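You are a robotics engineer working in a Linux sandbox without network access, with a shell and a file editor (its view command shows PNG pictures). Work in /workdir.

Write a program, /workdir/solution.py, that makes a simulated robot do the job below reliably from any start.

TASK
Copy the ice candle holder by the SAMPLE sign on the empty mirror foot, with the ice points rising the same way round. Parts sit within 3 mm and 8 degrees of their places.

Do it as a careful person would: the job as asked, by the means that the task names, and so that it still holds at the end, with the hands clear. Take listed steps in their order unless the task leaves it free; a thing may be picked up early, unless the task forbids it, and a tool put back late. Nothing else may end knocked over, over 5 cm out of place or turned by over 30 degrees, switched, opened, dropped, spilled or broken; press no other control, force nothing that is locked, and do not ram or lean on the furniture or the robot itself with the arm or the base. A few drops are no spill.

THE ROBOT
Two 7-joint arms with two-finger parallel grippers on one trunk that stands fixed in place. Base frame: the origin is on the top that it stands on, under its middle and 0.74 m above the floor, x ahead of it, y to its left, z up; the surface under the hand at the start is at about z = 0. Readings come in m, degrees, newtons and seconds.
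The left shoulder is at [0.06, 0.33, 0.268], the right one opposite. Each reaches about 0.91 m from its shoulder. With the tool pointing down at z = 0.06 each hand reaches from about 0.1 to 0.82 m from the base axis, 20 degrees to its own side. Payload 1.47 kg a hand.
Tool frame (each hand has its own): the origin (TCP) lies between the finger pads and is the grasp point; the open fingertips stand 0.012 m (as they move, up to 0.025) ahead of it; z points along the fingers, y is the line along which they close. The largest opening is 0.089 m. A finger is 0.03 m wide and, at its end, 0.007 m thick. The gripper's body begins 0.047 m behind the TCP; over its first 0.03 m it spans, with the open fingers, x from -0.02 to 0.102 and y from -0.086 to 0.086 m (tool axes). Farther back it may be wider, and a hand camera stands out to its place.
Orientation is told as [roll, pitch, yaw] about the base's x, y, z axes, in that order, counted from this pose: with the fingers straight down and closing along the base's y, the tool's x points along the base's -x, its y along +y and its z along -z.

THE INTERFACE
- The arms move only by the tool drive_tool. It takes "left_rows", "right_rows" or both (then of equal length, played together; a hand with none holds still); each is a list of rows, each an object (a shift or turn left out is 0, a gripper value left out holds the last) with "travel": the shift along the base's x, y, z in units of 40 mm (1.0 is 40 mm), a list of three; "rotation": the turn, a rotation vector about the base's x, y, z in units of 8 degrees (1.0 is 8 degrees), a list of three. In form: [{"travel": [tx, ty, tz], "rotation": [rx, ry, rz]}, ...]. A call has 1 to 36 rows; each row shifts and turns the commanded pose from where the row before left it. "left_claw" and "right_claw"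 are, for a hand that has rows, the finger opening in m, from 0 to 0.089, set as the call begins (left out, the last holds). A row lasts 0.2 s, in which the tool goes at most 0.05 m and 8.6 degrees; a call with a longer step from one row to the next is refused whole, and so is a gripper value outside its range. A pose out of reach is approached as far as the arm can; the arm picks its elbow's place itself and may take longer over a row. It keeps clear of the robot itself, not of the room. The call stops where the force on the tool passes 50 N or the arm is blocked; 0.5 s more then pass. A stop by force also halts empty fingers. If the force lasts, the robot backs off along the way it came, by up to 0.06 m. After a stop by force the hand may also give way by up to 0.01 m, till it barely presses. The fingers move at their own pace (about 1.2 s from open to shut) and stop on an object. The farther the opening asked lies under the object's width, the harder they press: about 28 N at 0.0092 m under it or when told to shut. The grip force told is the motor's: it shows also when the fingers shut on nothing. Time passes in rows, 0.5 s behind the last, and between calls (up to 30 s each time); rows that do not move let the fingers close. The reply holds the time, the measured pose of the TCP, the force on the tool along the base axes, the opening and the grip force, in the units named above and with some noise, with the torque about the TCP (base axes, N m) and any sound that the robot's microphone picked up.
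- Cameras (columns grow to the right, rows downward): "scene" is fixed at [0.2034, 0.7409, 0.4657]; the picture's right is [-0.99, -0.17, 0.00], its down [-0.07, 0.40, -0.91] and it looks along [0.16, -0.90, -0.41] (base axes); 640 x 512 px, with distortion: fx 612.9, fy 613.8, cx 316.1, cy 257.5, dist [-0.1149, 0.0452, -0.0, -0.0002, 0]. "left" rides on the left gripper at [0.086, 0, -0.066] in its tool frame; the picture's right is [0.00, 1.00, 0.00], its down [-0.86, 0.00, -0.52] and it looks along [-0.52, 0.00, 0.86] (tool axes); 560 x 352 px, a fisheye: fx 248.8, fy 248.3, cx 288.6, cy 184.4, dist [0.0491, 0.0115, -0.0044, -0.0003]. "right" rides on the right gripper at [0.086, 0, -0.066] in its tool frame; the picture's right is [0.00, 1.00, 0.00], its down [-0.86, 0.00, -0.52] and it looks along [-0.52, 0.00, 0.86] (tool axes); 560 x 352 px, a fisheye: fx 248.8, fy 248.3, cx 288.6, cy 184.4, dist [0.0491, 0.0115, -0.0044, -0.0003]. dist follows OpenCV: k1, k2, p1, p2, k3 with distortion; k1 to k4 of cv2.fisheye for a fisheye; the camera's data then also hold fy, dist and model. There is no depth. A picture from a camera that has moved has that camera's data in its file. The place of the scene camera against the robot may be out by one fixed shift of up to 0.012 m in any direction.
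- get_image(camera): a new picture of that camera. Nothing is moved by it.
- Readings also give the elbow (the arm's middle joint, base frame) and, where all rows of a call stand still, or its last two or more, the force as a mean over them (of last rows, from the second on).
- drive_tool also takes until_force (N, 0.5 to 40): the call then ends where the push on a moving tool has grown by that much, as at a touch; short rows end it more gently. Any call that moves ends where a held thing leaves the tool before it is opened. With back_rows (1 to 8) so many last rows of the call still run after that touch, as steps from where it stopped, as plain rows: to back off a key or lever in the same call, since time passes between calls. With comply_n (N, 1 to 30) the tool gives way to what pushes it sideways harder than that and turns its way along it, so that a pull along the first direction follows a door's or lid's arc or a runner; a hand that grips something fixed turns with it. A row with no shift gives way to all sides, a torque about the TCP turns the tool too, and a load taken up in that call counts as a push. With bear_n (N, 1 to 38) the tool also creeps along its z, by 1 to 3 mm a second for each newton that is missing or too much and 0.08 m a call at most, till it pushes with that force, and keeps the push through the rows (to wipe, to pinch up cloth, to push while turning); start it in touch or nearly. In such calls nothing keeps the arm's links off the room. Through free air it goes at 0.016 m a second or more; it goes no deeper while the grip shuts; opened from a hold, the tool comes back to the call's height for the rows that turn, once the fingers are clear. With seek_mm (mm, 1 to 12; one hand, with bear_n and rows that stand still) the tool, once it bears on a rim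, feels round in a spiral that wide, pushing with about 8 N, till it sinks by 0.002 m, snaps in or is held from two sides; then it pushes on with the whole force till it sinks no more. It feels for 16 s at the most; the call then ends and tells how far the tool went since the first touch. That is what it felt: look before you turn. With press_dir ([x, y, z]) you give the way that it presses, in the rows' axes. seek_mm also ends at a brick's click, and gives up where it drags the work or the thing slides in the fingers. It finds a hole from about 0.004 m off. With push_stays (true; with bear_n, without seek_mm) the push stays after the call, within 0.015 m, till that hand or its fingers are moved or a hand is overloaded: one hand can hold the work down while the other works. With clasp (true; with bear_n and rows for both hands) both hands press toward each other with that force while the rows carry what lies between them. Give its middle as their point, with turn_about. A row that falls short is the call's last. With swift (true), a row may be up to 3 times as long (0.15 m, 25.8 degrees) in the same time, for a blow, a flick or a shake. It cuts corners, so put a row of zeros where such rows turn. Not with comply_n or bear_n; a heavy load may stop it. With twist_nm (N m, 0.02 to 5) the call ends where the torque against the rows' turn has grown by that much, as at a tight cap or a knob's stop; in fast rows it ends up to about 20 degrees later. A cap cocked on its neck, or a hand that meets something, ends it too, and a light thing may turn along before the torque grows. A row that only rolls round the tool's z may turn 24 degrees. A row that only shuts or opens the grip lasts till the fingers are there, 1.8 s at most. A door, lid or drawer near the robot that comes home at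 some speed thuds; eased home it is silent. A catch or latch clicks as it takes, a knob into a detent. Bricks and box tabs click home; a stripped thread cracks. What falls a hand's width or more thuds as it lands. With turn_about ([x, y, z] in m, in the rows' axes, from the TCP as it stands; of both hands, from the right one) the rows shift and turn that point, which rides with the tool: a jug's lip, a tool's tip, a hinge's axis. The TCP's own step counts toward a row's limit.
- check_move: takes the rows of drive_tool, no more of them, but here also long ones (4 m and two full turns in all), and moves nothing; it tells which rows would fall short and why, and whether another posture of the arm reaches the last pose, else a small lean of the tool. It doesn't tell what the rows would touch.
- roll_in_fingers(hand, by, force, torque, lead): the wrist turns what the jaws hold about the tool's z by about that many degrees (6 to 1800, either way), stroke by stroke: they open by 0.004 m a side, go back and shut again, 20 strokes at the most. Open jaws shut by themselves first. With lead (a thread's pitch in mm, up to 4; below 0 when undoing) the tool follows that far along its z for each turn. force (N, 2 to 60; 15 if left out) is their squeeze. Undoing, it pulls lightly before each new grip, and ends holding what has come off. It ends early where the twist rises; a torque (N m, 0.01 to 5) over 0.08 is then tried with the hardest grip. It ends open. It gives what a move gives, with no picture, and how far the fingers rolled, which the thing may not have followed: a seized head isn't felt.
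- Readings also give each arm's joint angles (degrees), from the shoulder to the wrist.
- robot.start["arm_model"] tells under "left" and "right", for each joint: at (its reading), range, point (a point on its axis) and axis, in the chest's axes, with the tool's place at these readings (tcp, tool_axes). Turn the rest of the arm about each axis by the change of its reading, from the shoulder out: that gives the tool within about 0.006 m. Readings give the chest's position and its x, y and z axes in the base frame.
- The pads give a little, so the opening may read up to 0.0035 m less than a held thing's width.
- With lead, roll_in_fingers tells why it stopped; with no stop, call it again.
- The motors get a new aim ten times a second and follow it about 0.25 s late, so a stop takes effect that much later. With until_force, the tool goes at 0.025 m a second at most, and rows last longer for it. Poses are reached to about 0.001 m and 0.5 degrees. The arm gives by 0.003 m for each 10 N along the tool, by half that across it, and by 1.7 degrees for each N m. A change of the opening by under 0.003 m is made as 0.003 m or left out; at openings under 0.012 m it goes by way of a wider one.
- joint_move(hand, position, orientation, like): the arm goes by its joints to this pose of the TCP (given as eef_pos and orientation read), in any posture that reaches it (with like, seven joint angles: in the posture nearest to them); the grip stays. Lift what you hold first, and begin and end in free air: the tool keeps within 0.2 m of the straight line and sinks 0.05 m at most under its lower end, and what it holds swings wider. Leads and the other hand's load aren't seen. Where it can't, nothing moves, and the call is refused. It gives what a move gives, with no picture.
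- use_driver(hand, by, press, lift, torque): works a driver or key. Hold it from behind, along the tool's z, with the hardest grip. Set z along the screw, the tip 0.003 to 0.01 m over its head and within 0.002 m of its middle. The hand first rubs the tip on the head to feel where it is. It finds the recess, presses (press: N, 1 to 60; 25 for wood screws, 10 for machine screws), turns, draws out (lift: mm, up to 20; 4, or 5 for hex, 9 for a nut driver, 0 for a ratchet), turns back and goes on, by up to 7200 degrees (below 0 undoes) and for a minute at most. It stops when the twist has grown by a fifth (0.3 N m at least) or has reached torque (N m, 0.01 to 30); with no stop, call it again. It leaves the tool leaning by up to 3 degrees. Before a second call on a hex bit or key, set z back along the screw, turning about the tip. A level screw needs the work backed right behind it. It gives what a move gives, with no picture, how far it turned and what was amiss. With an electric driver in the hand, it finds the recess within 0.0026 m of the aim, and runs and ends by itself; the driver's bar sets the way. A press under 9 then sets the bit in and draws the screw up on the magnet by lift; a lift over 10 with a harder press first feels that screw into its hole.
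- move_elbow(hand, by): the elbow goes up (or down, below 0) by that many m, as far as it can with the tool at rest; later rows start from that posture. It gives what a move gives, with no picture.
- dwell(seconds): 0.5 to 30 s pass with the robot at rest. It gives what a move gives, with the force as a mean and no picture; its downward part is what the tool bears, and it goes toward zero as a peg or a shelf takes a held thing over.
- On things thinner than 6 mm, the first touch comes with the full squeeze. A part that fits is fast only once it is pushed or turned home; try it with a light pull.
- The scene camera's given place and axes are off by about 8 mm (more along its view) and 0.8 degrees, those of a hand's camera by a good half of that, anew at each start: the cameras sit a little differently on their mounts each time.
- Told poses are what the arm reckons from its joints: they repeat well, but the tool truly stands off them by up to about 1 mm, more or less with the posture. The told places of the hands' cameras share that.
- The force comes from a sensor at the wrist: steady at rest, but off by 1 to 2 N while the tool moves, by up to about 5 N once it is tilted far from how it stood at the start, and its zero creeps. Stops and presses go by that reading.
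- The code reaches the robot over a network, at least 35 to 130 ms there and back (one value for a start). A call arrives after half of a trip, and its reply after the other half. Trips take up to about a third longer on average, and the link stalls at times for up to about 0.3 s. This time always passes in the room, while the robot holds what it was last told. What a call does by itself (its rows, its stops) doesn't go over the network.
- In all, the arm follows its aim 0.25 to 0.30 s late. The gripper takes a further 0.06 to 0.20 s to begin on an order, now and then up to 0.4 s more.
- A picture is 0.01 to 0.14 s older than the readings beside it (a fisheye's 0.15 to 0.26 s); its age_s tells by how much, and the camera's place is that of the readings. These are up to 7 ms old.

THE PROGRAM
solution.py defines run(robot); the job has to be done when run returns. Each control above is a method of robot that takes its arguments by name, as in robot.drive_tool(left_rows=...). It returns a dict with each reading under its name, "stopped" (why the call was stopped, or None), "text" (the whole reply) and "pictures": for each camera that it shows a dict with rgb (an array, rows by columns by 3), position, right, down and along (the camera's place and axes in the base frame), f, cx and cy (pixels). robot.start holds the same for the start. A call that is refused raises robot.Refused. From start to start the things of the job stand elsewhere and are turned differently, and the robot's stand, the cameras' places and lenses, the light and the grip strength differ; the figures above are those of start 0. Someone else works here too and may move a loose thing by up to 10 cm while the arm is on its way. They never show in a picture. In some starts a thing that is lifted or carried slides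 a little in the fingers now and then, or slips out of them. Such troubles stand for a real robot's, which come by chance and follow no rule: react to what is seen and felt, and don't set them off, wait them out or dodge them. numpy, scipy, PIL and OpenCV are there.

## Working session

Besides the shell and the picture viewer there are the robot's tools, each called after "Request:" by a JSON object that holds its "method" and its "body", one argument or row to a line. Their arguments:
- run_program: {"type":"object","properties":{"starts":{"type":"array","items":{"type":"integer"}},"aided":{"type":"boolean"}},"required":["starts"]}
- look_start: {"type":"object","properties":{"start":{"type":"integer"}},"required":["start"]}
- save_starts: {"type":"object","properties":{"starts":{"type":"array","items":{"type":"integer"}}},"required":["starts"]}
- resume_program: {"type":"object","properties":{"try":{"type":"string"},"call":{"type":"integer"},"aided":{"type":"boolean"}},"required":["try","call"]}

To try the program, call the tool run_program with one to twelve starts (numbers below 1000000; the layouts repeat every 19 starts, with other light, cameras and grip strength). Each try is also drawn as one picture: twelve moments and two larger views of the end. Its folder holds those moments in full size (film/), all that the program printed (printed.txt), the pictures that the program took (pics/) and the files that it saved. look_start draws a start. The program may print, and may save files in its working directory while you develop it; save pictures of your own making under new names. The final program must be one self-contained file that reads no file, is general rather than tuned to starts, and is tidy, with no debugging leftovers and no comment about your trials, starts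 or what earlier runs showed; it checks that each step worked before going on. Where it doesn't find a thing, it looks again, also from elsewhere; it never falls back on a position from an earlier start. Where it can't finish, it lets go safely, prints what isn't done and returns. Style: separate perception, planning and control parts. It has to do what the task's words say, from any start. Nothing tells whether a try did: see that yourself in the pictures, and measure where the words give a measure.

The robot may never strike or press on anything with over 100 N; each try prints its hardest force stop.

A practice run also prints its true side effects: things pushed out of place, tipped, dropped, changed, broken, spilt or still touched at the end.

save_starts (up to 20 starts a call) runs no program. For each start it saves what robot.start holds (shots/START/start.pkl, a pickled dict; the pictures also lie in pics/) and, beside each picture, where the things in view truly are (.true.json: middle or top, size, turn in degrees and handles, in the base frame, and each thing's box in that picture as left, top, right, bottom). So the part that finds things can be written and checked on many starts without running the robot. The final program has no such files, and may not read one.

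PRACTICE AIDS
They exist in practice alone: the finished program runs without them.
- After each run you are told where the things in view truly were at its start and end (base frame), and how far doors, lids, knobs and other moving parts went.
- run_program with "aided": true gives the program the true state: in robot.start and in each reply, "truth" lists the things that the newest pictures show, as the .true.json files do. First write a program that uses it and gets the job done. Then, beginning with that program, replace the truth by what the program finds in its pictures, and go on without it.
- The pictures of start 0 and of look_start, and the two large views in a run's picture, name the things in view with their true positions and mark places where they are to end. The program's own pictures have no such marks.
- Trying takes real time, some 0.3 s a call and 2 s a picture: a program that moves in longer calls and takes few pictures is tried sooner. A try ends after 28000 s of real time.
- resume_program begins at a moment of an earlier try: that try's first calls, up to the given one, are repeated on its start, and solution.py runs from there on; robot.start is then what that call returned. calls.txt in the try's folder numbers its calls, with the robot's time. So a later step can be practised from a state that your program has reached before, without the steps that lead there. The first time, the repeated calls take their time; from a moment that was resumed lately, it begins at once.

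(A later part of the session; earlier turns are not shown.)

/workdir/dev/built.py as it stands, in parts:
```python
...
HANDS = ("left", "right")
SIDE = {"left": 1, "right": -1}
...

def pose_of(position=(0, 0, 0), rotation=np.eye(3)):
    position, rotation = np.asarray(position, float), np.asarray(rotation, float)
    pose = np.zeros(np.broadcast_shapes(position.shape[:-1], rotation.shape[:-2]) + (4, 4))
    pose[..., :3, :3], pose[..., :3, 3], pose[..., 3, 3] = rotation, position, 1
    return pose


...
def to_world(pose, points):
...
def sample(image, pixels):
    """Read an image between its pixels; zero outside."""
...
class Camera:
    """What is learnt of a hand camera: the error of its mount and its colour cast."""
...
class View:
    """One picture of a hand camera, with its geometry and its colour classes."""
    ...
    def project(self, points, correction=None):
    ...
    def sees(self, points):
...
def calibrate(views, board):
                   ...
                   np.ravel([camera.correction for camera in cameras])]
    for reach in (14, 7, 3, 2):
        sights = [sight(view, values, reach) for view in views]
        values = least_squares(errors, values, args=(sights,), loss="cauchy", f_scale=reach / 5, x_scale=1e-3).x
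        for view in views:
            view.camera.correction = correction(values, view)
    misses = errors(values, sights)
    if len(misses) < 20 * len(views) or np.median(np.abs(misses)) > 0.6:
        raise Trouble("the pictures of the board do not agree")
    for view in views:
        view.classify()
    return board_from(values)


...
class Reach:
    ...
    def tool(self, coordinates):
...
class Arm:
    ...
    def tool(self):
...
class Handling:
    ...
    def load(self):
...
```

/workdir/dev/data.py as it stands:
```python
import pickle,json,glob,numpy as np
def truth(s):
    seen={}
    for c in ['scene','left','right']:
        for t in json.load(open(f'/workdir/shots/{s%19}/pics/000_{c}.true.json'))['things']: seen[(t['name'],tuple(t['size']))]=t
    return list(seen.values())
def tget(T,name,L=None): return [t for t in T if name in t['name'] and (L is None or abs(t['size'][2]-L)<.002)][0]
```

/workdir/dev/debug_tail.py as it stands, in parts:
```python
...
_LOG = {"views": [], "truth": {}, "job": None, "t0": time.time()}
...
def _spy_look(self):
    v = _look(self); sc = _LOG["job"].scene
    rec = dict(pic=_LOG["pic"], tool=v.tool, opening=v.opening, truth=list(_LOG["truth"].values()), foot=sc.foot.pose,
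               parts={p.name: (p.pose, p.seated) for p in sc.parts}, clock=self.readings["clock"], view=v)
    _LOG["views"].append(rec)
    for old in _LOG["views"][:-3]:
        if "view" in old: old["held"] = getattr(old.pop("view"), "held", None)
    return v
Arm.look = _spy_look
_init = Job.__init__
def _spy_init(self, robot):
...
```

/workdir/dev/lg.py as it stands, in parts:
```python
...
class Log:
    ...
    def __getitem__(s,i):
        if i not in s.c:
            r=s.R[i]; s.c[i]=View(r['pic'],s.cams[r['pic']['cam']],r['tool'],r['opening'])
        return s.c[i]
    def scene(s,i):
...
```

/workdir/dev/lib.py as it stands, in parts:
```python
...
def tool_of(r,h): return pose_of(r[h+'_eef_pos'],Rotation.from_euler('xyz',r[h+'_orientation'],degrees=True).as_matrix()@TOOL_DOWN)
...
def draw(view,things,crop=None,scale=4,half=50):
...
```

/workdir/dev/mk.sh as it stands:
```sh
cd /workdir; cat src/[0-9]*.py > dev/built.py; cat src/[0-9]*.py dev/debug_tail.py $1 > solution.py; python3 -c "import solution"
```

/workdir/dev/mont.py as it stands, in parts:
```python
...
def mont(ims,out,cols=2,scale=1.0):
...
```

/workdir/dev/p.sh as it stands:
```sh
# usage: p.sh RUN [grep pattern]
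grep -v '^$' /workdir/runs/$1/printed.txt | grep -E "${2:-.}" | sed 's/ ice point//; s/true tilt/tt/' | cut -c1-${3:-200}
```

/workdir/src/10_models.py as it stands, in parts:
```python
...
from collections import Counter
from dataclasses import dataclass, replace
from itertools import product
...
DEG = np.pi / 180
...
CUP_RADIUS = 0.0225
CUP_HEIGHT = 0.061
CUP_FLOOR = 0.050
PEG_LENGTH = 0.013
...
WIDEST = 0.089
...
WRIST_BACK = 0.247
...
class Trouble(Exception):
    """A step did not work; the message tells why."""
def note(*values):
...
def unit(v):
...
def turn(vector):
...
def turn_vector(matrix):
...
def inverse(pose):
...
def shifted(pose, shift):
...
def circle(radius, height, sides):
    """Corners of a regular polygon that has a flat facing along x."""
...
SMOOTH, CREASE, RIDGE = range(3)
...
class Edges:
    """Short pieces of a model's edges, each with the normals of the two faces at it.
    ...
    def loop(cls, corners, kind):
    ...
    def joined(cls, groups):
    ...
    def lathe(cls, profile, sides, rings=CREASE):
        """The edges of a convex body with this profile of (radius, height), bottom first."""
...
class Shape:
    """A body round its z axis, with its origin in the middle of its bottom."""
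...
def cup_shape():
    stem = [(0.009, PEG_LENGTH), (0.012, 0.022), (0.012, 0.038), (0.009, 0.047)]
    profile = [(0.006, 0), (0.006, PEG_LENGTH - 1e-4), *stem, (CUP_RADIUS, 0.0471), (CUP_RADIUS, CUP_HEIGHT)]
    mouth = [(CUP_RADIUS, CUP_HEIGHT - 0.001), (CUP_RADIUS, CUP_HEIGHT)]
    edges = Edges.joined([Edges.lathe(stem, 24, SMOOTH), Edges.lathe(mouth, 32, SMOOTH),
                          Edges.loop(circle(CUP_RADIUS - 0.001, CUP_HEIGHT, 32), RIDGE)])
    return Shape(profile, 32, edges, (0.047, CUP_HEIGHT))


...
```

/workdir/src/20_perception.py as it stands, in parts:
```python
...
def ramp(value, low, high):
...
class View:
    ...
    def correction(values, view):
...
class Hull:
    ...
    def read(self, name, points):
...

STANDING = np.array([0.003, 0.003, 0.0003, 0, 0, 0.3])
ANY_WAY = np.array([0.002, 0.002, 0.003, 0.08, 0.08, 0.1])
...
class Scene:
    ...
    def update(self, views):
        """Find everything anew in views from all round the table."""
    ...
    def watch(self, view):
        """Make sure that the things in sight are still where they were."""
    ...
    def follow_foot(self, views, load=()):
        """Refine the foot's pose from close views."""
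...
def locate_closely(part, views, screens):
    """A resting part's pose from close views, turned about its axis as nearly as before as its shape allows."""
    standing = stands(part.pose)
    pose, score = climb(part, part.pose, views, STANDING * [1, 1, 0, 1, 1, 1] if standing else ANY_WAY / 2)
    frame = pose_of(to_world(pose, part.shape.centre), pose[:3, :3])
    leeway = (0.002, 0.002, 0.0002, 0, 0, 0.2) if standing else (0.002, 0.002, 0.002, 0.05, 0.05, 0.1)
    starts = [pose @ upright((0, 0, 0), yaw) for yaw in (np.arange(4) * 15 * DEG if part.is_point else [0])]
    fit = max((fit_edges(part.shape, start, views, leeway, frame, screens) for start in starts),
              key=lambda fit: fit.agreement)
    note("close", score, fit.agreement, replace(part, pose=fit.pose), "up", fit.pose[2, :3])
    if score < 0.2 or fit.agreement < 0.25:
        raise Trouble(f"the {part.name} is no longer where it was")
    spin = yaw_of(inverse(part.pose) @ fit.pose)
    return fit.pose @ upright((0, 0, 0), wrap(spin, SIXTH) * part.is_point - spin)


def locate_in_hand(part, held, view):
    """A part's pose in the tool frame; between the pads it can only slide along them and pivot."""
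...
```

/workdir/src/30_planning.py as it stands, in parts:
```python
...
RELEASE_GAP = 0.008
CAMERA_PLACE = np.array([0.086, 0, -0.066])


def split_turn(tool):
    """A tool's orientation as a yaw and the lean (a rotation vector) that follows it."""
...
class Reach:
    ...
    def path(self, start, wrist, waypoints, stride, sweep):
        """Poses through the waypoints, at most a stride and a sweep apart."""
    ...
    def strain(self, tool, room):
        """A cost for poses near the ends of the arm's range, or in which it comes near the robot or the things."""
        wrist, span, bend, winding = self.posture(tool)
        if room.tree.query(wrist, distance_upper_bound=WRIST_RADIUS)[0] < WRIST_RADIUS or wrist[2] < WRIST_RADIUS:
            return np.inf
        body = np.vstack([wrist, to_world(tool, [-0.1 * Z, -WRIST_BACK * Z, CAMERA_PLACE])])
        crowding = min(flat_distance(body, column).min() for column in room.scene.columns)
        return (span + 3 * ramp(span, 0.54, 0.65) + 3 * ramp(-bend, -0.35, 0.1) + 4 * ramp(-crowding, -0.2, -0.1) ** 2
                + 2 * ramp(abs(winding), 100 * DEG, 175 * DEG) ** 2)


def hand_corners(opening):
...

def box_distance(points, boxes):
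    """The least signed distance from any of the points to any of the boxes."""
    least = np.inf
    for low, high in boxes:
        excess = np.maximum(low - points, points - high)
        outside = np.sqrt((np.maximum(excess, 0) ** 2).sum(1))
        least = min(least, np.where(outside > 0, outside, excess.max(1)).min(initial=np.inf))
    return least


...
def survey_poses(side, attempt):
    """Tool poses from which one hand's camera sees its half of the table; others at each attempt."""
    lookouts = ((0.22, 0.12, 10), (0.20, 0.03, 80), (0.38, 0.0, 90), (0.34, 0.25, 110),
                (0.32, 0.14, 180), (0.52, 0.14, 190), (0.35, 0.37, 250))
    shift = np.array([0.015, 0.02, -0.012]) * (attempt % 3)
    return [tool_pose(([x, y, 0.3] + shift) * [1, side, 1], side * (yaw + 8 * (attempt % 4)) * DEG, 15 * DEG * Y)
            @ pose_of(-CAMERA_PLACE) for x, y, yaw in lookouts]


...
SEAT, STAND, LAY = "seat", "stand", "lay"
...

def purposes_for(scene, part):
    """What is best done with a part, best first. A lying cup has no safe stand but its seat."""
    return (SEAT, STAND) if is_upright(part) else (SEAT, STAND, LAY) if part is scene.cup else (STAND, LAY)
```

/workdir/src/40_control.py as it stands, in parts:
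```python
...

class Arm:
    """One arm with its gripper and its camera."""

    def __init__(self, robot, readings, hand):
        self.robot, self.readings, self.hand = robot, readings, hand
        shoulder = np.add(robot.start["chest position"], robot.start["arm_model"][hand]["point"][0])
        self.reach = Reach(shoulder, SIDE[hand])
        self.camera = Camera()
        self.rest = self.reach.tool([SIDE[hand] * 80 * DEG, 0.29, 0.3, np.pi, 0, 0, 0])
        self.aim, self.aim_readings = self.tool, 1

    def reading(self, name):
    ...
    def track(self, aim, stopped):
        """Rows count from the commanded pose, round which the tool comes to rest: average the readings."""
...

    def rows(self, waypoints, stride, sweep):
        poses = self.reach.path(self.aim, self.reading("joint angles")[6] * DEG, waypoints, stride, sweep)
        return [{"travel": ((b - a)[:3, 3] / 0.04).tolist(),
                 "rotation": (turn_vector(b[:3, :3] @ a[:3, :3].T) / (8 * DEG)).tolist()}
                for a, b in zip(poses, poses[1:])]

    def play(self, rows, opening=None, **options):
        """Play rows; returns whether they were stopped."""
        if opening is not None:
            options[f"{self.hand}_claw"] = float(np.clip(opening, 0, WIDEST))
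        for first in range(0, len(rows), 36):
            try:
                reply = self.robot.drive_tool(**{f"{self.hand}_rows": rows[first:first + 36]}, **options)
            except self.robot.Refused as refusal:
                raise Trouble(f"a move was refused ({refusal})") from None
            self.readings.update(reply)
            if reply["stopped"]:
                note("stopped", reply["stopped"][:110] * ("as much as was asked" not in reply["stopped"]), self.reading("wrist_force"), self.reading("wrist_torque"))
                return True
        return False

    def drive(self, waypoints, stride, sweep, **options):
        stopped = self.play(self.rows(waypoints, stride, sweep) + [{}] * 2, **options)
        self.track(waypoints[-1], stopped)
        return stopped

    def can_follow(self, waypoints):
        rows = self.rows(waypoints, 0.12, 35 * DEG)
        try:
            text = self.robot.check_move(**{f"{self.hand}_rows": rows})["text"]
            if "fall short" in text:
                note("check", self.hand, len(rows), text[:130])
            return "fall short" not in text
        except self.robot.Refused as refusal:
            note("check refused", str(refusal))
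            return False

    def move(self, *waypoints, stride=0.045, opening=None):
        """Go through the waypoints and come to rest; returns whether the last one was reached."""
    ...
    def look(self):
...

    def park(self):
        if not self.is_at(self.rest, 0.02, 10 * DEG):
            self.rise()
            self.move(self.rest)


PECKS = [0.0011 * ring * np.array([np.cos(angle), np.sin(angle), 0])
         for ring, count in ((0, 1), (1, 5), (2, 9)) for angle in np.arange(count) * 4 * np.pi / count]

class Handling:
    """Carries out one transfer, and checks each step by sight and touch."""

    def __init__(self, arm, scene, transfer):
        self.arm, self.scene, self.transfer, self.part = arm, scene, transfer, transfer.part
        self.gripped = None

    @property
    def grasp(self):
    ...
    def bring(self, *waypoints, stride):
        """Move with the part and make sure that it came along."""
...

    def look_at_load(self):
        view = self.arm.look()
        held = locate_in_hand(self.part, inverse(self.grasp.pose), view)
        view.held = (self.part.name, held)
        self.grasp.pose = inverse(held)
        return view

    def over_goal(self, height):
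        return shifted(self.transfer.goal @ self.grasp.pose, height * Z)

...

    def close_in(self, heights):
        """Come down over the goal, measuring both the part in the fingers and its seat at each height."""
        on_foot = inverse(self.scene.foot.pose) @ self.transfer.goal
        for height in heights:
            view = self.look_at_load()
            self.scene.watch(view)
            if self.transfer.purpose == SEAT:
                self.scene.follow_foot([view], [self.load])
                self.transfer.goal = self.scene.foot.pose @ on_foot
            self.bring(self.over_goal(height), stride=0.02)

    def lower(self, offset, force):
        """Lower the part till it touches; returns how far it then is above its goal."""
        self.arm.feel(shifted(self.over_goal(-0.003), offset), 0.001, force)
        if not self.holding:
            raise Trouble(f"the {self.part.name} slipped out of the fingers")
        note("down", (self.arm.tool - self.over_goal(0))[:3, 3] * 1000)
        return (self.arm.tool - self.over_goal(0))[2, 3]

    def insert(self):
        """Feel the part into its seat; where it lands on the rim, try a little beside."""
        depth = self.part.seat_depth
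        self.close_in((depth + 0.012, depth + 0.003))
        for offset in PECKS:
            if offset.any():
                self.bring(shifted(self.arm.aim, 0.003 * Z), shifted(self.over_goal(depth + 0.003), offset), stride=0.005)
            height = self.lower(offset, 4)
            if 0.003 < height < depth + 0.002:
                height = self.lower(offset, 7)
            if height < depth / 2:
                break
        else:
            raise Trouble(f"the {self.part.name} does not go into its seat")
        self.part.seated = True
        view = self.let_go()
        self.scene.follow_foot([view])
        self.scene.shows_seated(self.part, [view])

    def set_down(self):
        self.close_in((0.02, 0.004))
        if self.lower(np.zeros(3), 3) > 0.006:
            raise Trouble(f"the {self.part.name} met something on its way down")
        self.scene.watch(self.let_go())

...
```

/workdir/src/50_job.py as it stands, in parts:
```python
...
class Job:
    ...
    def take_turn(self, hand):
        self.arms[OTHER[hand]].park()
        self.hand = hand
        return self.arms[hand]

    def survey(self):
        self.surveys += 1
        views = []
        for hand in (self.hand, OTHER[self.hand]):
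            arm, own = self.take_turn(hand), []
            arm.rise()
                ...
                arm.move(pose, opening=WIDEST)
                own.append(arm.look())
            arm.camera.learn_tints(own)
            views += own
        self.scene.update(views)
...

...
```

View /workdir/runs/007_start0/film.png

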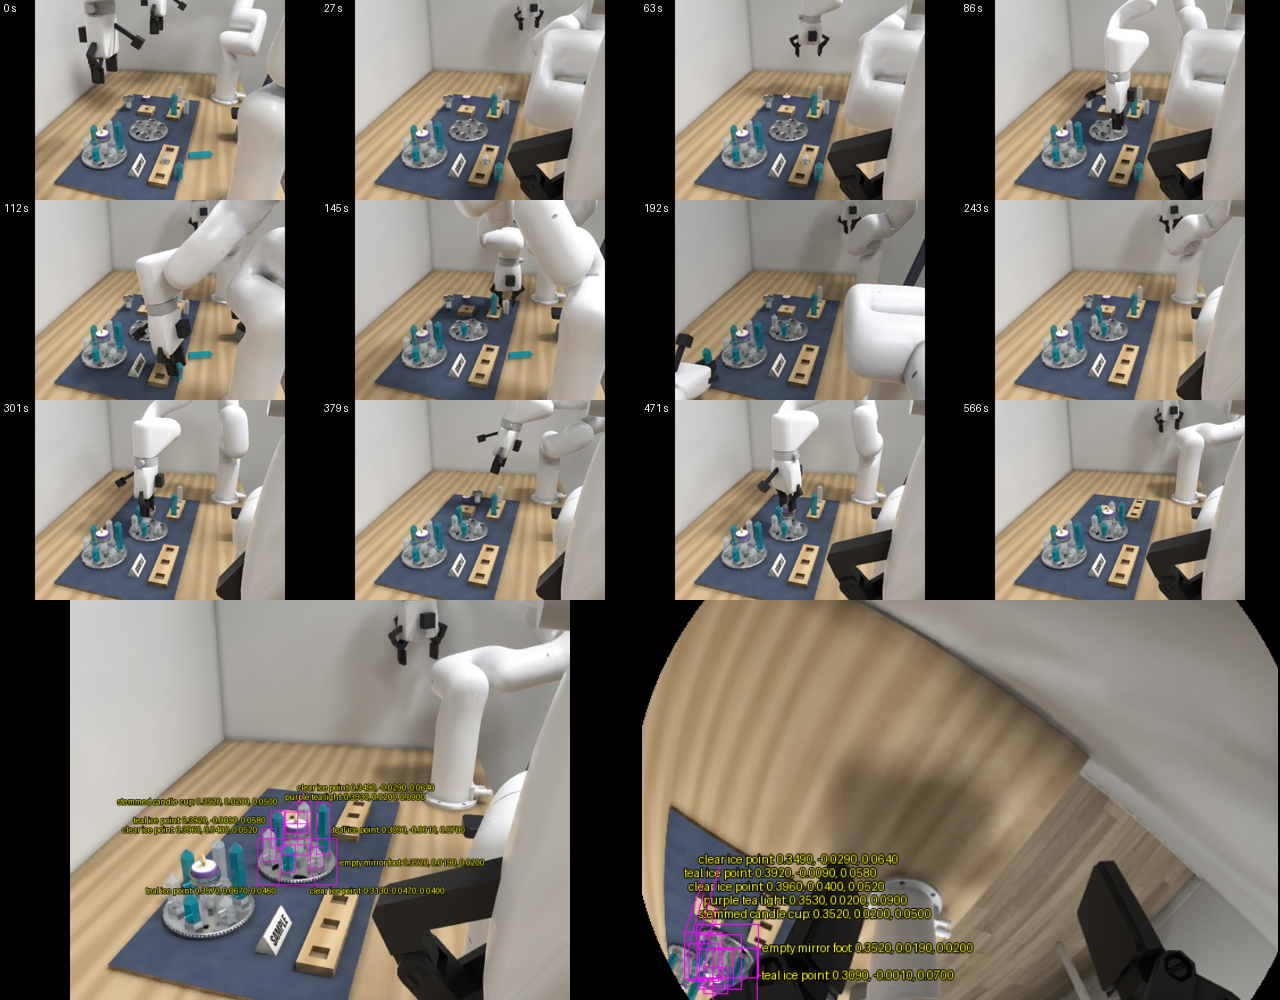

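```bash
cd /workdir; sh dev/p.sh 007_start0 "in hand|grip" 170 | sed 's/ at \[[^]]*\]//' ; sh dev/p.sh 007_start1 "in hand.*(cu|light|tilt [0-9][0-9])" 170| sed 's/ at \[[^]]*\]//'; cd dev; cat > t9.py <<'EOF'
from lg import *
L=Log(sys.argv[1]); ims=[]
for i in map(int,sys.argv[2:]):
    sc=L.scene(i); v=L[i]; h=L.R[i].get('held')
    th=[(sc.foot.shape,sc.foot.pose)]; c=to_world(v.tool,0.03*Z)
    if h:
        p=[p for p in sc.parts if p.name==h[0]][0]; th.append((p.shape,v.tool@h[1]))
    else: th+=[(p.shape,p.pose) for p in sc.parts if p.pose is not None]
    ims+=[draw(v,[],c,3,80),draw(v,th,c,3,80)]
mont(ims[::2]+ims[1::2],'/workdir/v/a.png',len(ims)//2,1)
EOF
python3 t9.py 007_start0 41 42 61
cat > t10.py <<'EOF'
from lib import *
ims=[]
X_,Y_=np.meshgrid(np.arange(1.0,-0.2,-0.005),np.arange(0.9,-0.9,-0.005),indexing='ij'); P=np.dstack([X_,Y_,0*X_])
for s in range(19):
    d=pickle.load(open(f'/workdir/shots/{s}/start.pkl','rb')); out=np.zeros(P.shape,np.float32)
    p=d['pictures']['scene']; R=np.column_stack([p[k] for k in('right','down','along')]); q=(P-p['position'])@R; uv=q[...,:2]/q[...,2:]; r2=(uv**2).sum(-1,keepdims=True)
    px=uv*(1+p['dist'][0]*r2+p['dist'][1]*r2**2)*p['f']+[p['cx'],p['cy']]; px[(q[...,2]<0)|(r2[...,0]>1)]=-9
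    out=sample(np.float32(p['rgb']),px)
    for h in HANDS:
        v=View(d['pictures'][h],Camera(),tool_of(d,h),0.089); m=v.sees(P)&((out.max(2)<5)|(P[...,1]*SIDE[h]>0)); out[m]=sample(v.rgb,v.project(P))[m]
    im=np.uint8(out[...,::-1]).copy(); cv2.rectangle(im,(int((0.9-.56)/.005),int((1-.66)/.005)),(int((0.9+.56)/.005),200),(0,0,255),1); cv2.putText(im,str(s),(5,20),0,.6,(0,255,0),2); ims.append(im)
mont(ims,'/workdir/v/b.png',4,1)
EOF
python3 t10.py
```

```text
   77 v15 grip 0.0199 0.02 [0.05 0.20 -0.55] [0.10 0.30 0.00]
   82 v16 in hand [-0.23 0.70 -1.0] [-0.01 0.24 0.00] 0.3683 0.3683 0.0199 42 mm cle tilt 0.2 | err [0.41 -0.46 2.1] tt 0 yawerr 1
   84 v17 in hand [0.11 0.10 -0.20] [0.01 -0.22 0.00] 0.368 0.368 0.0199 42 mm cle tilt 0.0 | err [-0.08 -0.81 2.4] tt 0 yawerr 1
  115 v20 grip 0.0199 0.02 [0.26 -0.76 -0.22] [-0.20 0.20 -0.10]
  120 v21 in hand [-0.67 0.10 -0.14] [0.02 -0.97 -0.01] 0.4407 0.4407 0.0199 54 mm tea tilt 0.7 | err [1.1 0.10 1.2] tt 0 yawerr -0
  122 v22 in hand [-0.27 -0.06 0.08] [0.02 -0.56 -0.01] 0.4716 0.4716 0.0199 54 mm tea tilt 0.7 | err [0.83 -0.06 1.4] tt 1 yawerr -0
  148 v25 grip 0.0199 0.02 [-0.33 -0.16 -0.28] [-0.10 -0.10 0.00]
  154 v26 in hand [0.15 -0.00 1.2] [0.00 -1.1 -0.00] 0.5255 0.5255 0.0199 66 mm cle tilt 1.2 | err [0.24 -1.6 3.7] tt 0 yawerr -0
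  156 v27 in hand [0.38 -0.00 -0.38] [0.05 -0.01 -0.00] 0.4149 0.4149 0.0199 66 mm cle tilt 0.1 | err [0.63 -2.2 3.7] tt 1 yawerr -0
  182 v30 grip 0.023 0.02309 [-0.06 0.72 0.96] [0.10 0.20 -0.30]
  190 v31 in hand [0.39 -0.11 -0.51] [0.03 -0.11 0.02] 0.4617 0.4617 0.0226 78 mm tea tilt 0.2 | err [0.29 0.70 1.6] tt 0 yawerr -6
  192 v32 in hand [0.31 -0.05 -0.19] [0.03 0.22 -0.00] 0.438 0.438 0.0226 78 mm tea tilt 0.3 | err [-0.17 1.2 2.1] tt 0 yawerr -6
  218 v35 grip 0.0199 0.02 [0.03 -0.11 -0.29] [0.30 0.30 0.30]
  224 v36 in hand [-0.34 -0.01 0.63] [0.02 -0.82 -0.01] 0.4202 0.4202 0.0199 78 mm tea tilt 0.7 | err [0.59 -0.56 2.2] tt 0 yawerr -0
  226 v37 in hand [-0.96 0.17 -0.21] [0.06 -0.78 0.00] 0.3373 0.3373 0.0199 78 mm tea tilt 1.1 | err [0.75 -0.45 2.5] tt 1 yawerr -0
  257 v40 grip 0.0456 0.045 [-0.23 -0.21 0.36] [0.20 0.20 0.10]
  262 v41 in hand [2.9 -0.23 -1.8] [0.11 1.6 -0.00] 0.594 0.594 0.0456 candle cu tilt 1.8 | err [2.2 -0.98 2.7] tt 2
  264 v42 in hand [-1.8 0.58 4.2] [-0.02 -1.4 0.00] 0.1801 0.5845 0.0452 candle cu tilt 1.4 | err [-3.9 -0.72 -1.9] tt 2
  433 v59 grip 0.0464 0.045 [0.53 0.52 0.33] [0.20 -0.20 0.00]
  439 v60 in hand [1.9 0.33 -1.5] [0.12 1.5 -0.00] 0.6954 0.6954 0.0464 candle cu tilt 1.4 | err [1.8 -0.49 2.4] tt 1
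  441 v61 in hand [0.20 0.19 -0.19] [0.06 0.01 -0.00] 0.6851 0.6851 0.0464 candle cu tilt 0.1 | err [1.9 -0.88 2.6] tt 1
  464 v64 grip 0.0367 0.038 [0.09 0.28 0.27] [0.60 0.10 -0.20]
  470 v65 in hand [-0.31 0.86 0.84] [-0.02 1.6 -0.00] 0.7308 0.7308 0.0367 tea light tilt 1.6 | err [0.55 -0.92 0.44] tt 0
  471 v66 in hand [-0.43 -0.02 0.73] [-0.00 0.33 0.00] 0.8077 0.8077 0.0367 tea light tilt 0.5 | err [-0.46 -2.3 -0.13] tt 1
  495 v69 grip 0.0199 0.02 [0.08 -0.26 -0.45] [1.0 -0.30 0.10]
  500 v70 in hand [1.1 0.04 -0.87] [0.06 0.78 -0.03] 0.4484 0.4484 0.0199 90 mm cle tilt 0.6 | err [0.14 -0.26 1.2] tt 1 yawerr -0
  502 v71 in hand [-1.2 0.51 0.07] [0.01 -1.0 0.00] 0.3694 0.3694 0.0199 90 mm cle tilt 1.0 | err [-0.58 -0.60 1.1] tt 1 yawerr -1
  529 v74 grip 0.0199 0.02 [0.42 0.47 -0.40] [0.30 0.20 -0.50]
  533 v75 in hand [-0.40 -0.18 -0.24] [0.27 -0.29 0.03] 0.6087 0.6087 0.0199 102 mm te tilt 0.5 | err [0.04 -0.67 1.4] tt 1 yawerr 0
  535 v76 in hand [0.21 -0.06 -0.32] [0.30 0.11 0.01] 0.6601 0.6601 0.0199 102 mm te tilt 0.3 | err [0.18 -0.16 1.6] tt 1 yawerr -0
  340 v55 in hand [2.3 0.16 -1.4] [0.02 1.1 -0.00] 0.6885 0.6885 0.0464 candle cu tilt 1.1 | err [1.3 -0.03 2.4] tt 0
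  342 v56 in hand [1.3 -0.21 -0.76] [0.06 0.52 -0.00] 0.6366 0.6366 0.0464 candle cu tilt 0.4 | err [2.4 0.35 3.1] tt 1
  371 v60 in hand [-0.07 0.01 0.22] [0.02 0.71 -0.00] 0.6998 0.6998 0.0367 tea light tilt 0.8 | err [-0.13 0.25 0.57] tt 0
  373 v61 in hand [-0.36 0.26 0.62] [0.00 0.17 -0.00] 0.84 0.84 0.0367 tea light tilt 0.3 | err [-1.2 0.63 0.45] tt 1
```

View /workdir/v/a.png

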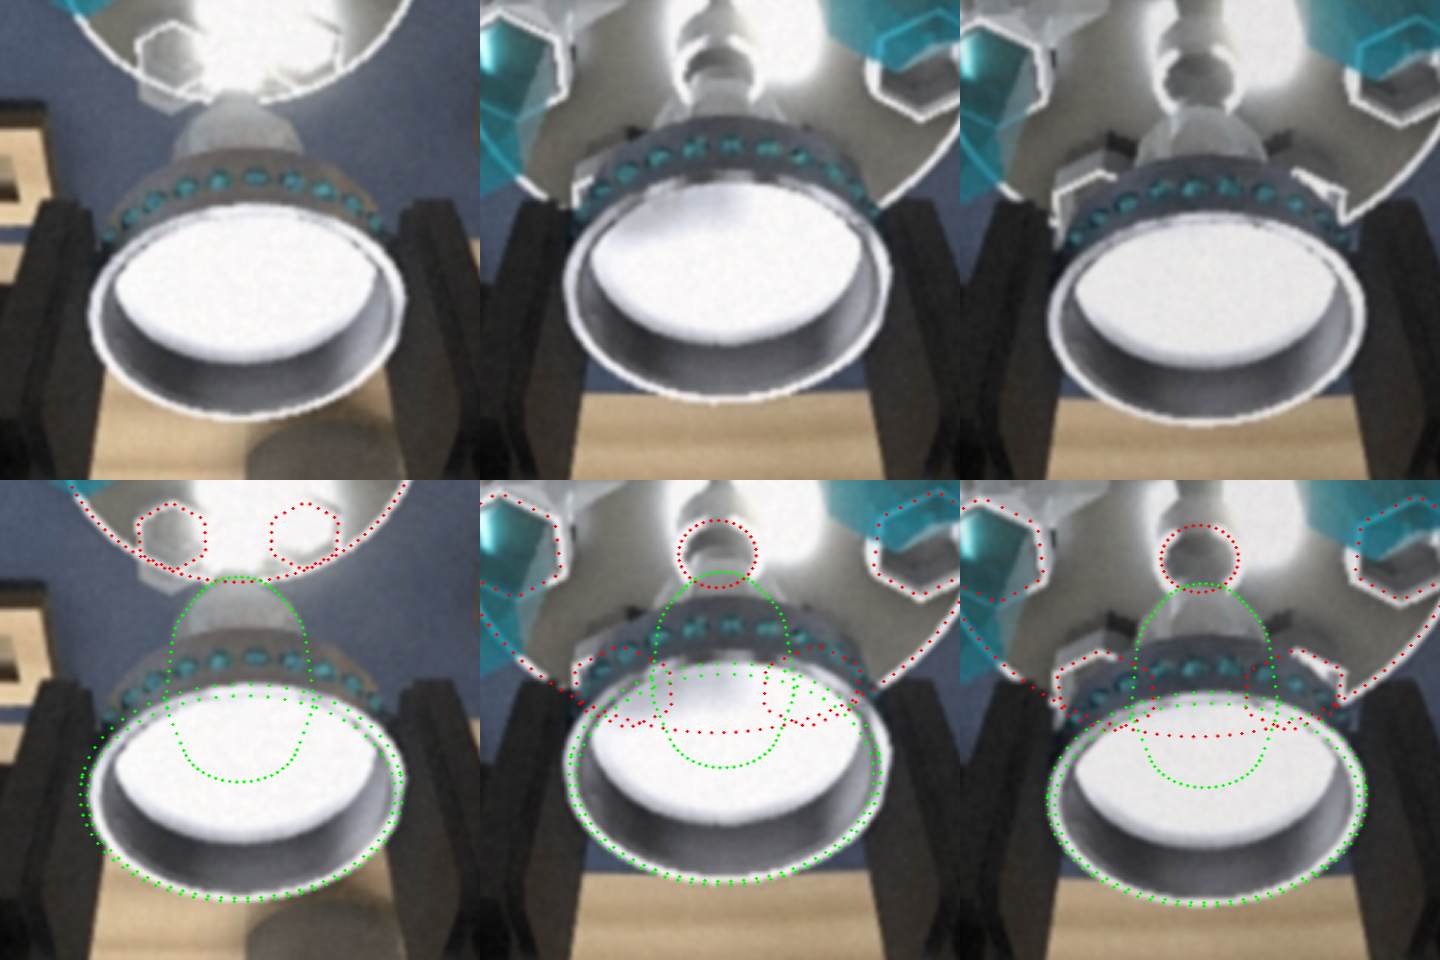

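View /workdir/v/b.png

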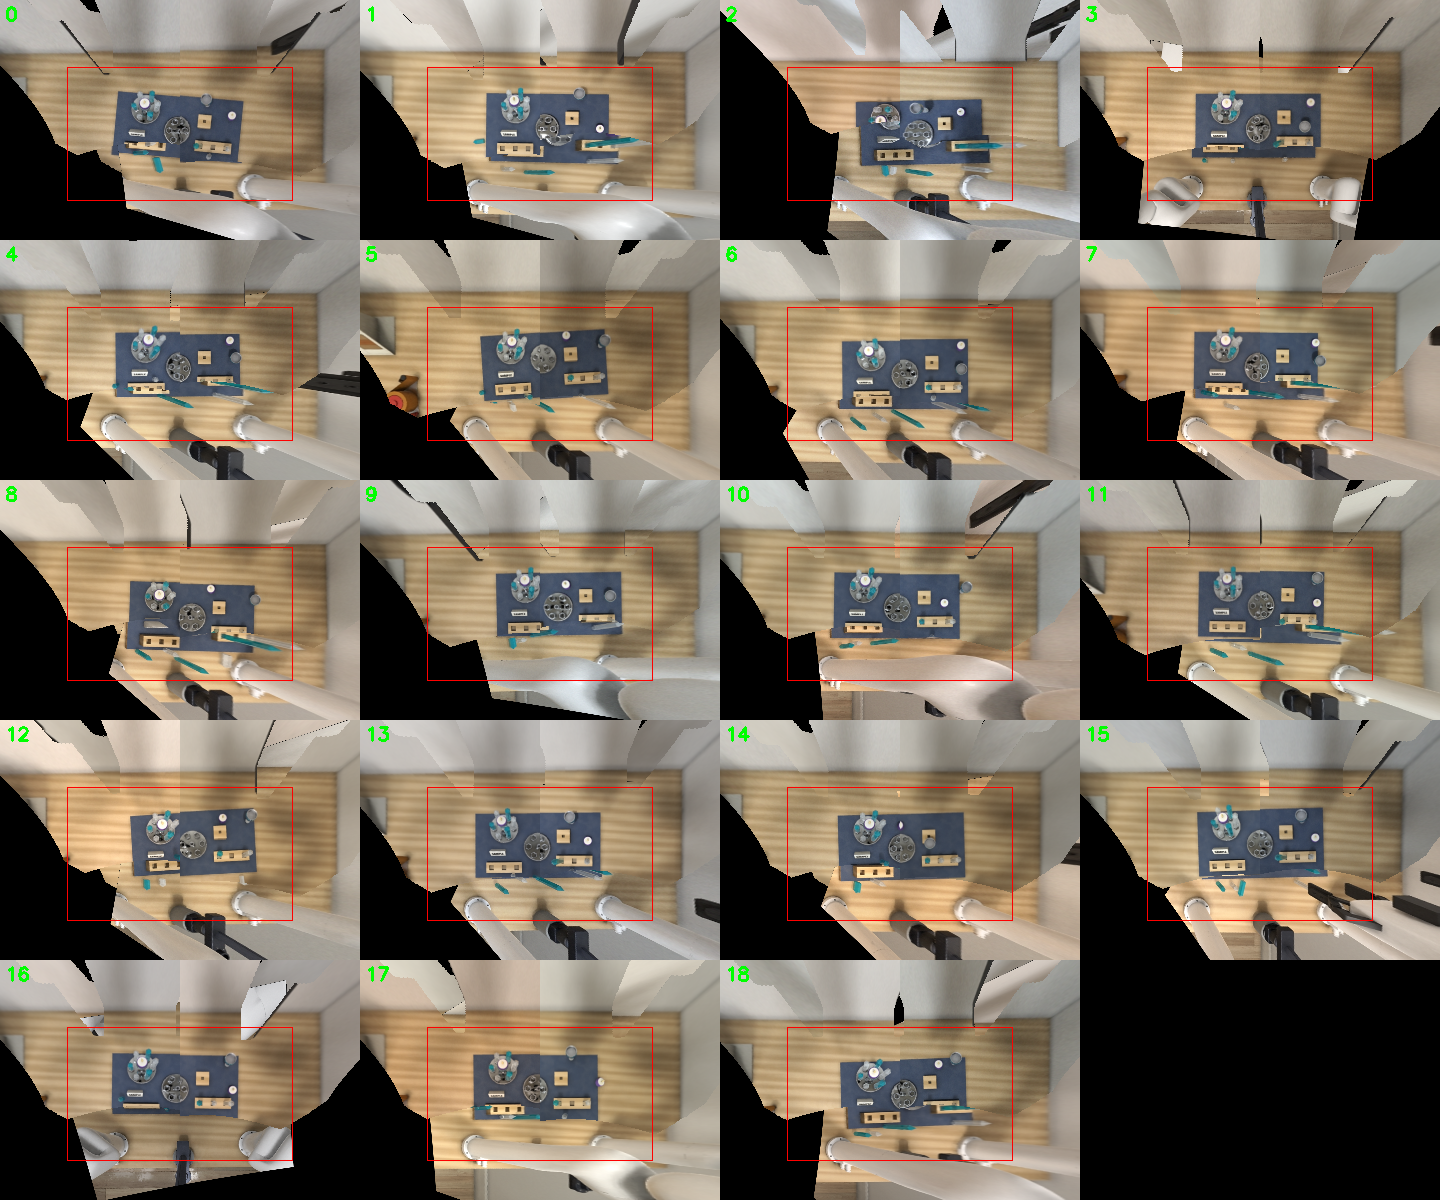

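```bash
cd /workdir/dev; cat > t11.py <<'EOF'
from lg import *
A=Log('007_start0'); B=Log('007_start1'); C=Log('005_start0')
print([t for t in A.R[40]['truth'] if 'cup' in t['name'] or 'light' in t['name']or 'foot' in t['name']])
ims=[]
for L,i in ((A,59),(B,54),(A,61)):
    sc=L.scene(i); v=L[i]; t=tget(L.R[i]['truth'],'cup'); h=L.R[i].get('held')
    pose=pose_of(np.array(t['centre'])-0.031*Z)
    im=draw(v,[],to_world(pose,0.045*Z),5,66); ims.append(im)
for L,i in ((B,57),(B,53),(B,45)):
    sc=L.scene(i); v=L[i]; t=tget(L.R[i]['truth'],'cup')
    ims.append(draw(v,[],t['centre'],10,33))
mont(ims,'/workdir/v/a.png',3,0.8)
EOF
python3 t11.py
```

```text
[{'name': 'empty mirror foot', 'centre': [0.352, 0.019, 0.02], 'size': [0.136, 0.136, 0.024], 'yaw': -95.0, 'tilt': 0, 'foot_top_z': [0.008, 0.033]}, {'name': 'stemmed candle cup', 'centre': [0.468, -0.132, 0.039], 'size': [0.045, 0.045, 0.061], 'yaw': -71.0, 'tilt': 0, 'foot_top_z': [0.008, 0.069]}, {'name': 'purple tea light', 'centre': [0.418, -0.246, 0.028], 'size': [0.038, 0.038, 0.039], 'yaw': 95.0, 'tilt': 0, 'foot_top_z': [0.008, 0.047]}]
```

View /workdir/v/a.png

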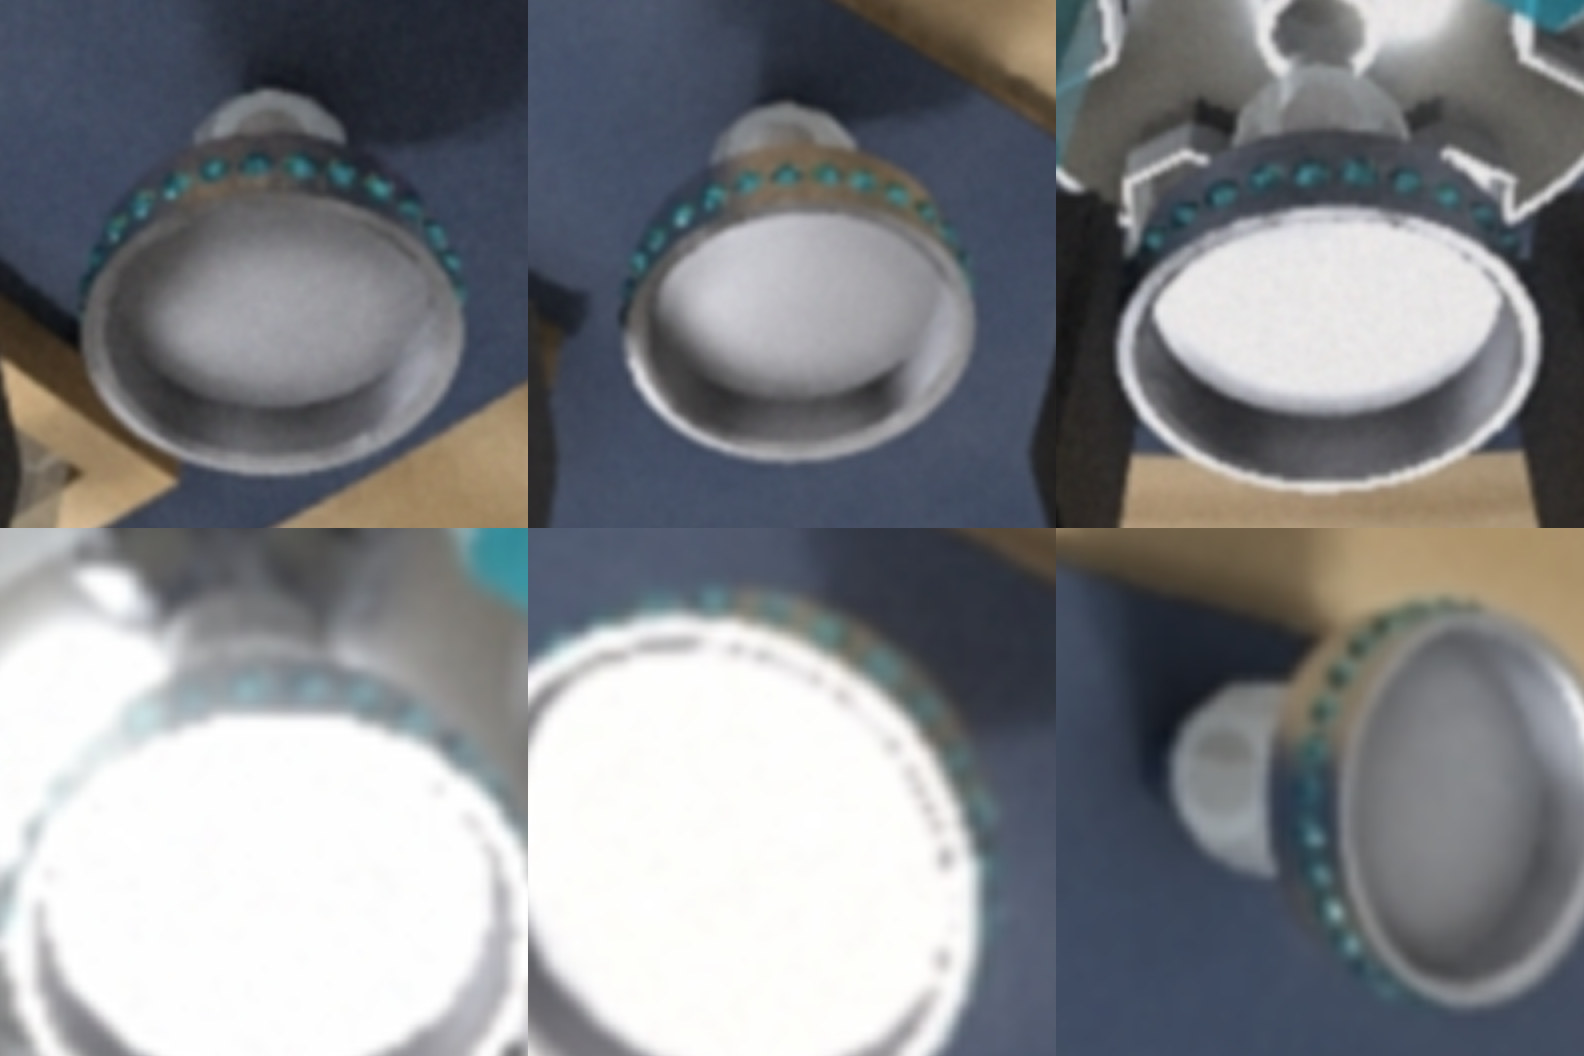

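```bash
cd /workdir; cat > dev/ed.py <<'EOF'
M='/workdir/src/10_models.py'; P='/workdir/src/20_perception.py'; L='/workdir/src/30_planning.py'; C='/workdir/src/40_control.py'; J='/workdir/src/50_job.py'; D='/workdir/dev/debug_tail.py'
def sub(f, a, b):
    s=open(f).read(); assert s.count(a)==1, (f,s.count(a),a); open(f,'w').write(s.replace(a,b))
def between(f, a, b, new):
    s=open(f).read(); assert s.count(a)==1,(f,s.count(a),a); i=s.index(a); j=s.index(b,i+1) if b else len(s); open(f,'w').write(s[:i]+new+s[j:])
EOF
cd dev; python3 - <<'EOF'
from ed import *
between(M,'    mouth = [(CUP_RADIUS','    return Shape(profile, 32, edges, (0.047','''    edges = Edges.joined([Edges.lathe(stem, 24, SMOOTH), Edges.loop(circle(CUP_LIP_RADIUS, CUP_HEIGHT, 40), CREASE)])
''')
sub(M,'CUP_HEIGHT = 0.061\n','CUP_LIP_RADIUS = 0.0229\nCUP_HEIGHT = 0.061\n')
sub(P,'STANDING = np.array([0.003, 0.003, 0.0003, 0, 0, 0.3])','STANDING = np.array([0.003, 0.003, 0, 0, 0, 0.3])')
sub(P,'STANDING * [1, 1, 0, 1, 1, 1] if','STANDING if')
sub(L,'CAMERA_PLACE = np.array([0.086, 0, -0.066])\n','CAMERA_PLACE = np.array([0.086, 0, -0.066])\nWORK_AREA = (0.66, 0.58)\n')
sub(L,'''        body = np.vstack([wrist,''','''        if not in_work_area(tool):
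            return np.inf
        body = np.vstack([wrist,''')
sub(L,'''                + 2 * ramp(abs(winding), 100 * DEG, 175 * DEG) ** 2)''','''                + 2 * ramp(abs(winding), 100 * DEG, 175 * DEG) ** 2 + 6 * max(-self.side * body[2, 1] - 0.03, 0))''')
sub(L,'''def box_distance(''','''def in_work_area(tool, corners=hand_corners(WIDEST)):
    """Whether the whole hand is over the near part of the table, away from the walls round it."""
    return np.all(np.abs(to_world(tool, corners)[:, :2]) < WORK_AREA)


def box_distance(''')
sub(L,'''(0.52, 0.14, 190), (0.35, 0.37, 250))''','''(0.52, 0.14, 190), (0.38, 0.37, 240))''')
sub(C,'[SIDE[hand] * 80 * DEG, 0.29, 0.3, np.pi','[SIDE[hand] * 18 * DEG, 0.38, 0.33, np.pi')
between(C,'    def rows(self','    def play(','''    def path(self, waypoints, stride, sweep):
        return self.reach.path(self.aim, self.reading("joint angles")[6] * DEG, waypoints, stride, sweep)

''')
sub(C,'class Arm:','''def rows_along(poses):
    return [{"travel": ((b - a)[:3, 3] / 0.04).tolist(),
             "rotation": (turn_vector(b[:3, :3] @ a[:3, :3].T) / (8 * DEG)).tolist()}
            for a, b in zip(poses, poses[1:])]


class Arm:''')
sub(C,'self.play(self.rows(waypoints, stride, sweep) + [{}] * 2, **options)','self.play(rows_along(self.path(waypoints, stride, sweep)) + [{}] * 2, **options)')
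sub(C,'''        rows = self.rows(waypoints, 0.12, 35 * DEG)
''','''        poses = self.path(waypoints, 0.12, 35 * DEG)
        if not all(in_work_area(pose) for pose in poses[1:]):
            note("check area")
            return False
        rows = rows_along(poses)
''')
sub(C,'''    def park(self):
''','''    def raise_elbow(self):
        """Bring the elbow back over the line from shoulder to hand, from which it drifts in long moves."""
        outward = unit((to_world(self.aim, -WRIST_BACK * Z) - self.reach.column) * [1, 1, 0])
        if abs((self.reading("elbow") - self.reach.column) @ np.cross(Z, outward)) > 0.08:
            note("elbow", self.hand, self.reading("elbow"), self.reading("joint angles"))
            with suppress(self.robot.Refused):
                self.readings.update(self.robot.move_elbow(hand=self.hand, by=0.2))
            note("elbow now", self.reading("elbow"), self.reading("joint angles"), (self.tool - self.aim)[:3, 3] * 1000)
            self.track(self.aim, True)

    def park(self):
''')
sub(C,'''            self.move(self.rest)
''','''            self.move(self.rest)
            self.raise_elbow()
''')
sub(M,'from dataclasses','from contextlib import suppress\nfrom dataclasses')
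between(C,'PECKS = [','class Handling','')
sub(L,'''def purposes_for(''','''def next_try(touches, tool):
    """The sideways offset at which to try a seat next, given the offsets and heights of the misses so far.

    The search spreads from the spot where the part slid deepest, and farther along the camera's view than across.
    """
    offsets, heights = np.array([offset for offset, _ in touches]), np.array([height for _, height in touches])
    centre = offsets[heights.argmin()] * (np.ptp(heights) > 0.0007)
    axes = turn(split_turn(tool)[0] * Z)
    spots = 0.0012 * np.array([(i + j % 2 / 2, 0.87 * j, 0) for i, j in product(range(-5, 6), repeat=2)]) @ axes.T
    spots = spots[cKDTree(offsets).query(spots)[0] > 0.0006]
    return spots[np.linalg.norm((spots - 1.3 * centre) @ axes * [0.65, 1, 0], axis=1).argmin()]


def purposes_for(''')
between(C,'    def insert(self):','        self.part.seated = True','''    def feel_in(self, tries):
        """Lower the part into its seat; where it lands on the rim, try a little beside."""
        depth, offset, touches = self.part.seat_depth, np.zeros(3), []
        for _ in range(tries):
            self.bring(shifted(self.over_goal(depth + 0.004), offset), stride=0.01)
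            height = self.lower(offset, 6)
            if 0.003 < height < depth - 0.001:
                height = self.lower(offset, 8)
            if height < depth / 2:
                return True
            touches.append((offset, height))
            offset = next_try(touches, self.arm.aim)
            self.bring(shifted(self.arm.aim, max(depth + 0.004 - height, 0.002) * Z), stride=0.005)
        return False

    def insert(self):
        self.measure()
        for tries in (3, 8, 16):
            self.bring(self.over_goal(self.part.seat_depth + 0.012), stride=0.02)
            self.measure()
            if self.feel_in(tries):
                break
        else:
            raise Trouble(f"the {self.part.name} does not go into its seat")
''')
between(C,'    def look_at_load','    def over_goal','')
between(C,'    def close_in','    def lower(','''    def measure(self):
        """See how the part now sits in the fingers, and where its seat is."""
        view, scene, transfer = self.arm.look(), self.scene, self.transfer
        self.grasp.pose = inverse(locate_in_hand(self.part, inverse(self.grasp.pose), view))
        view.held = (self.part.name, inverse(self.grasp.pose))
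        scene.watch(view)
        if transfer.purpose == SEAT:
            on_foot = inverse(scene.foot.pose) @ transfer.goal
            scene.follow_foot([view], [self.load])
            transfer.goal = scene.foot.pose @ on_foot

''')
sub(C,'''        self.close_in((0.02, 0.004))
''','''        for height in (0.02, 0.005):
            self.measure()
            self.bring(self.over_goal(height), stride=0.02)
''')
sub(J,'''        self.hand = hand
        return self.arms[hand]''','''        self.hand = hand
        self.arms[hand].raise_elbow()
        return self.arms[hand]''')
sub(J,'''                own.append(arm.look())
''','''                own.append(arm.look())
                arm.raise_elbow()
''')
sub(D,'clock=self.readings["clock"], view=v)','clock=self.readings["clock"], view=v, corr=self.camera.correction.copy(), nominal=_LOG.get("nominal"))')
sub(D,'_init = Job.__init__','''_take = Handling.take
def _spy_take(self):
    _take(self); _LOG["nominal"] = (self.part.name, inverse(self.grasp.pose))
Handling.take = _spy_take
_init = Job.__init__''')
sub('/workdir/dev/lg.py',"s.c[i]=View(r['pic'],s.cams[r['pic']['cam']],r['tool'],r['opening'])","import copy; cam=copy.copy(s.cams[r['pic']['cam']]); cam.correction=r.get('corr',cam.correction); cam.mounts=[]; s.c[i]=View(r['pic'],cam,r['tool'],r['opening'])")
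EOF
sh mk.sh
```

```text
(no output)
```

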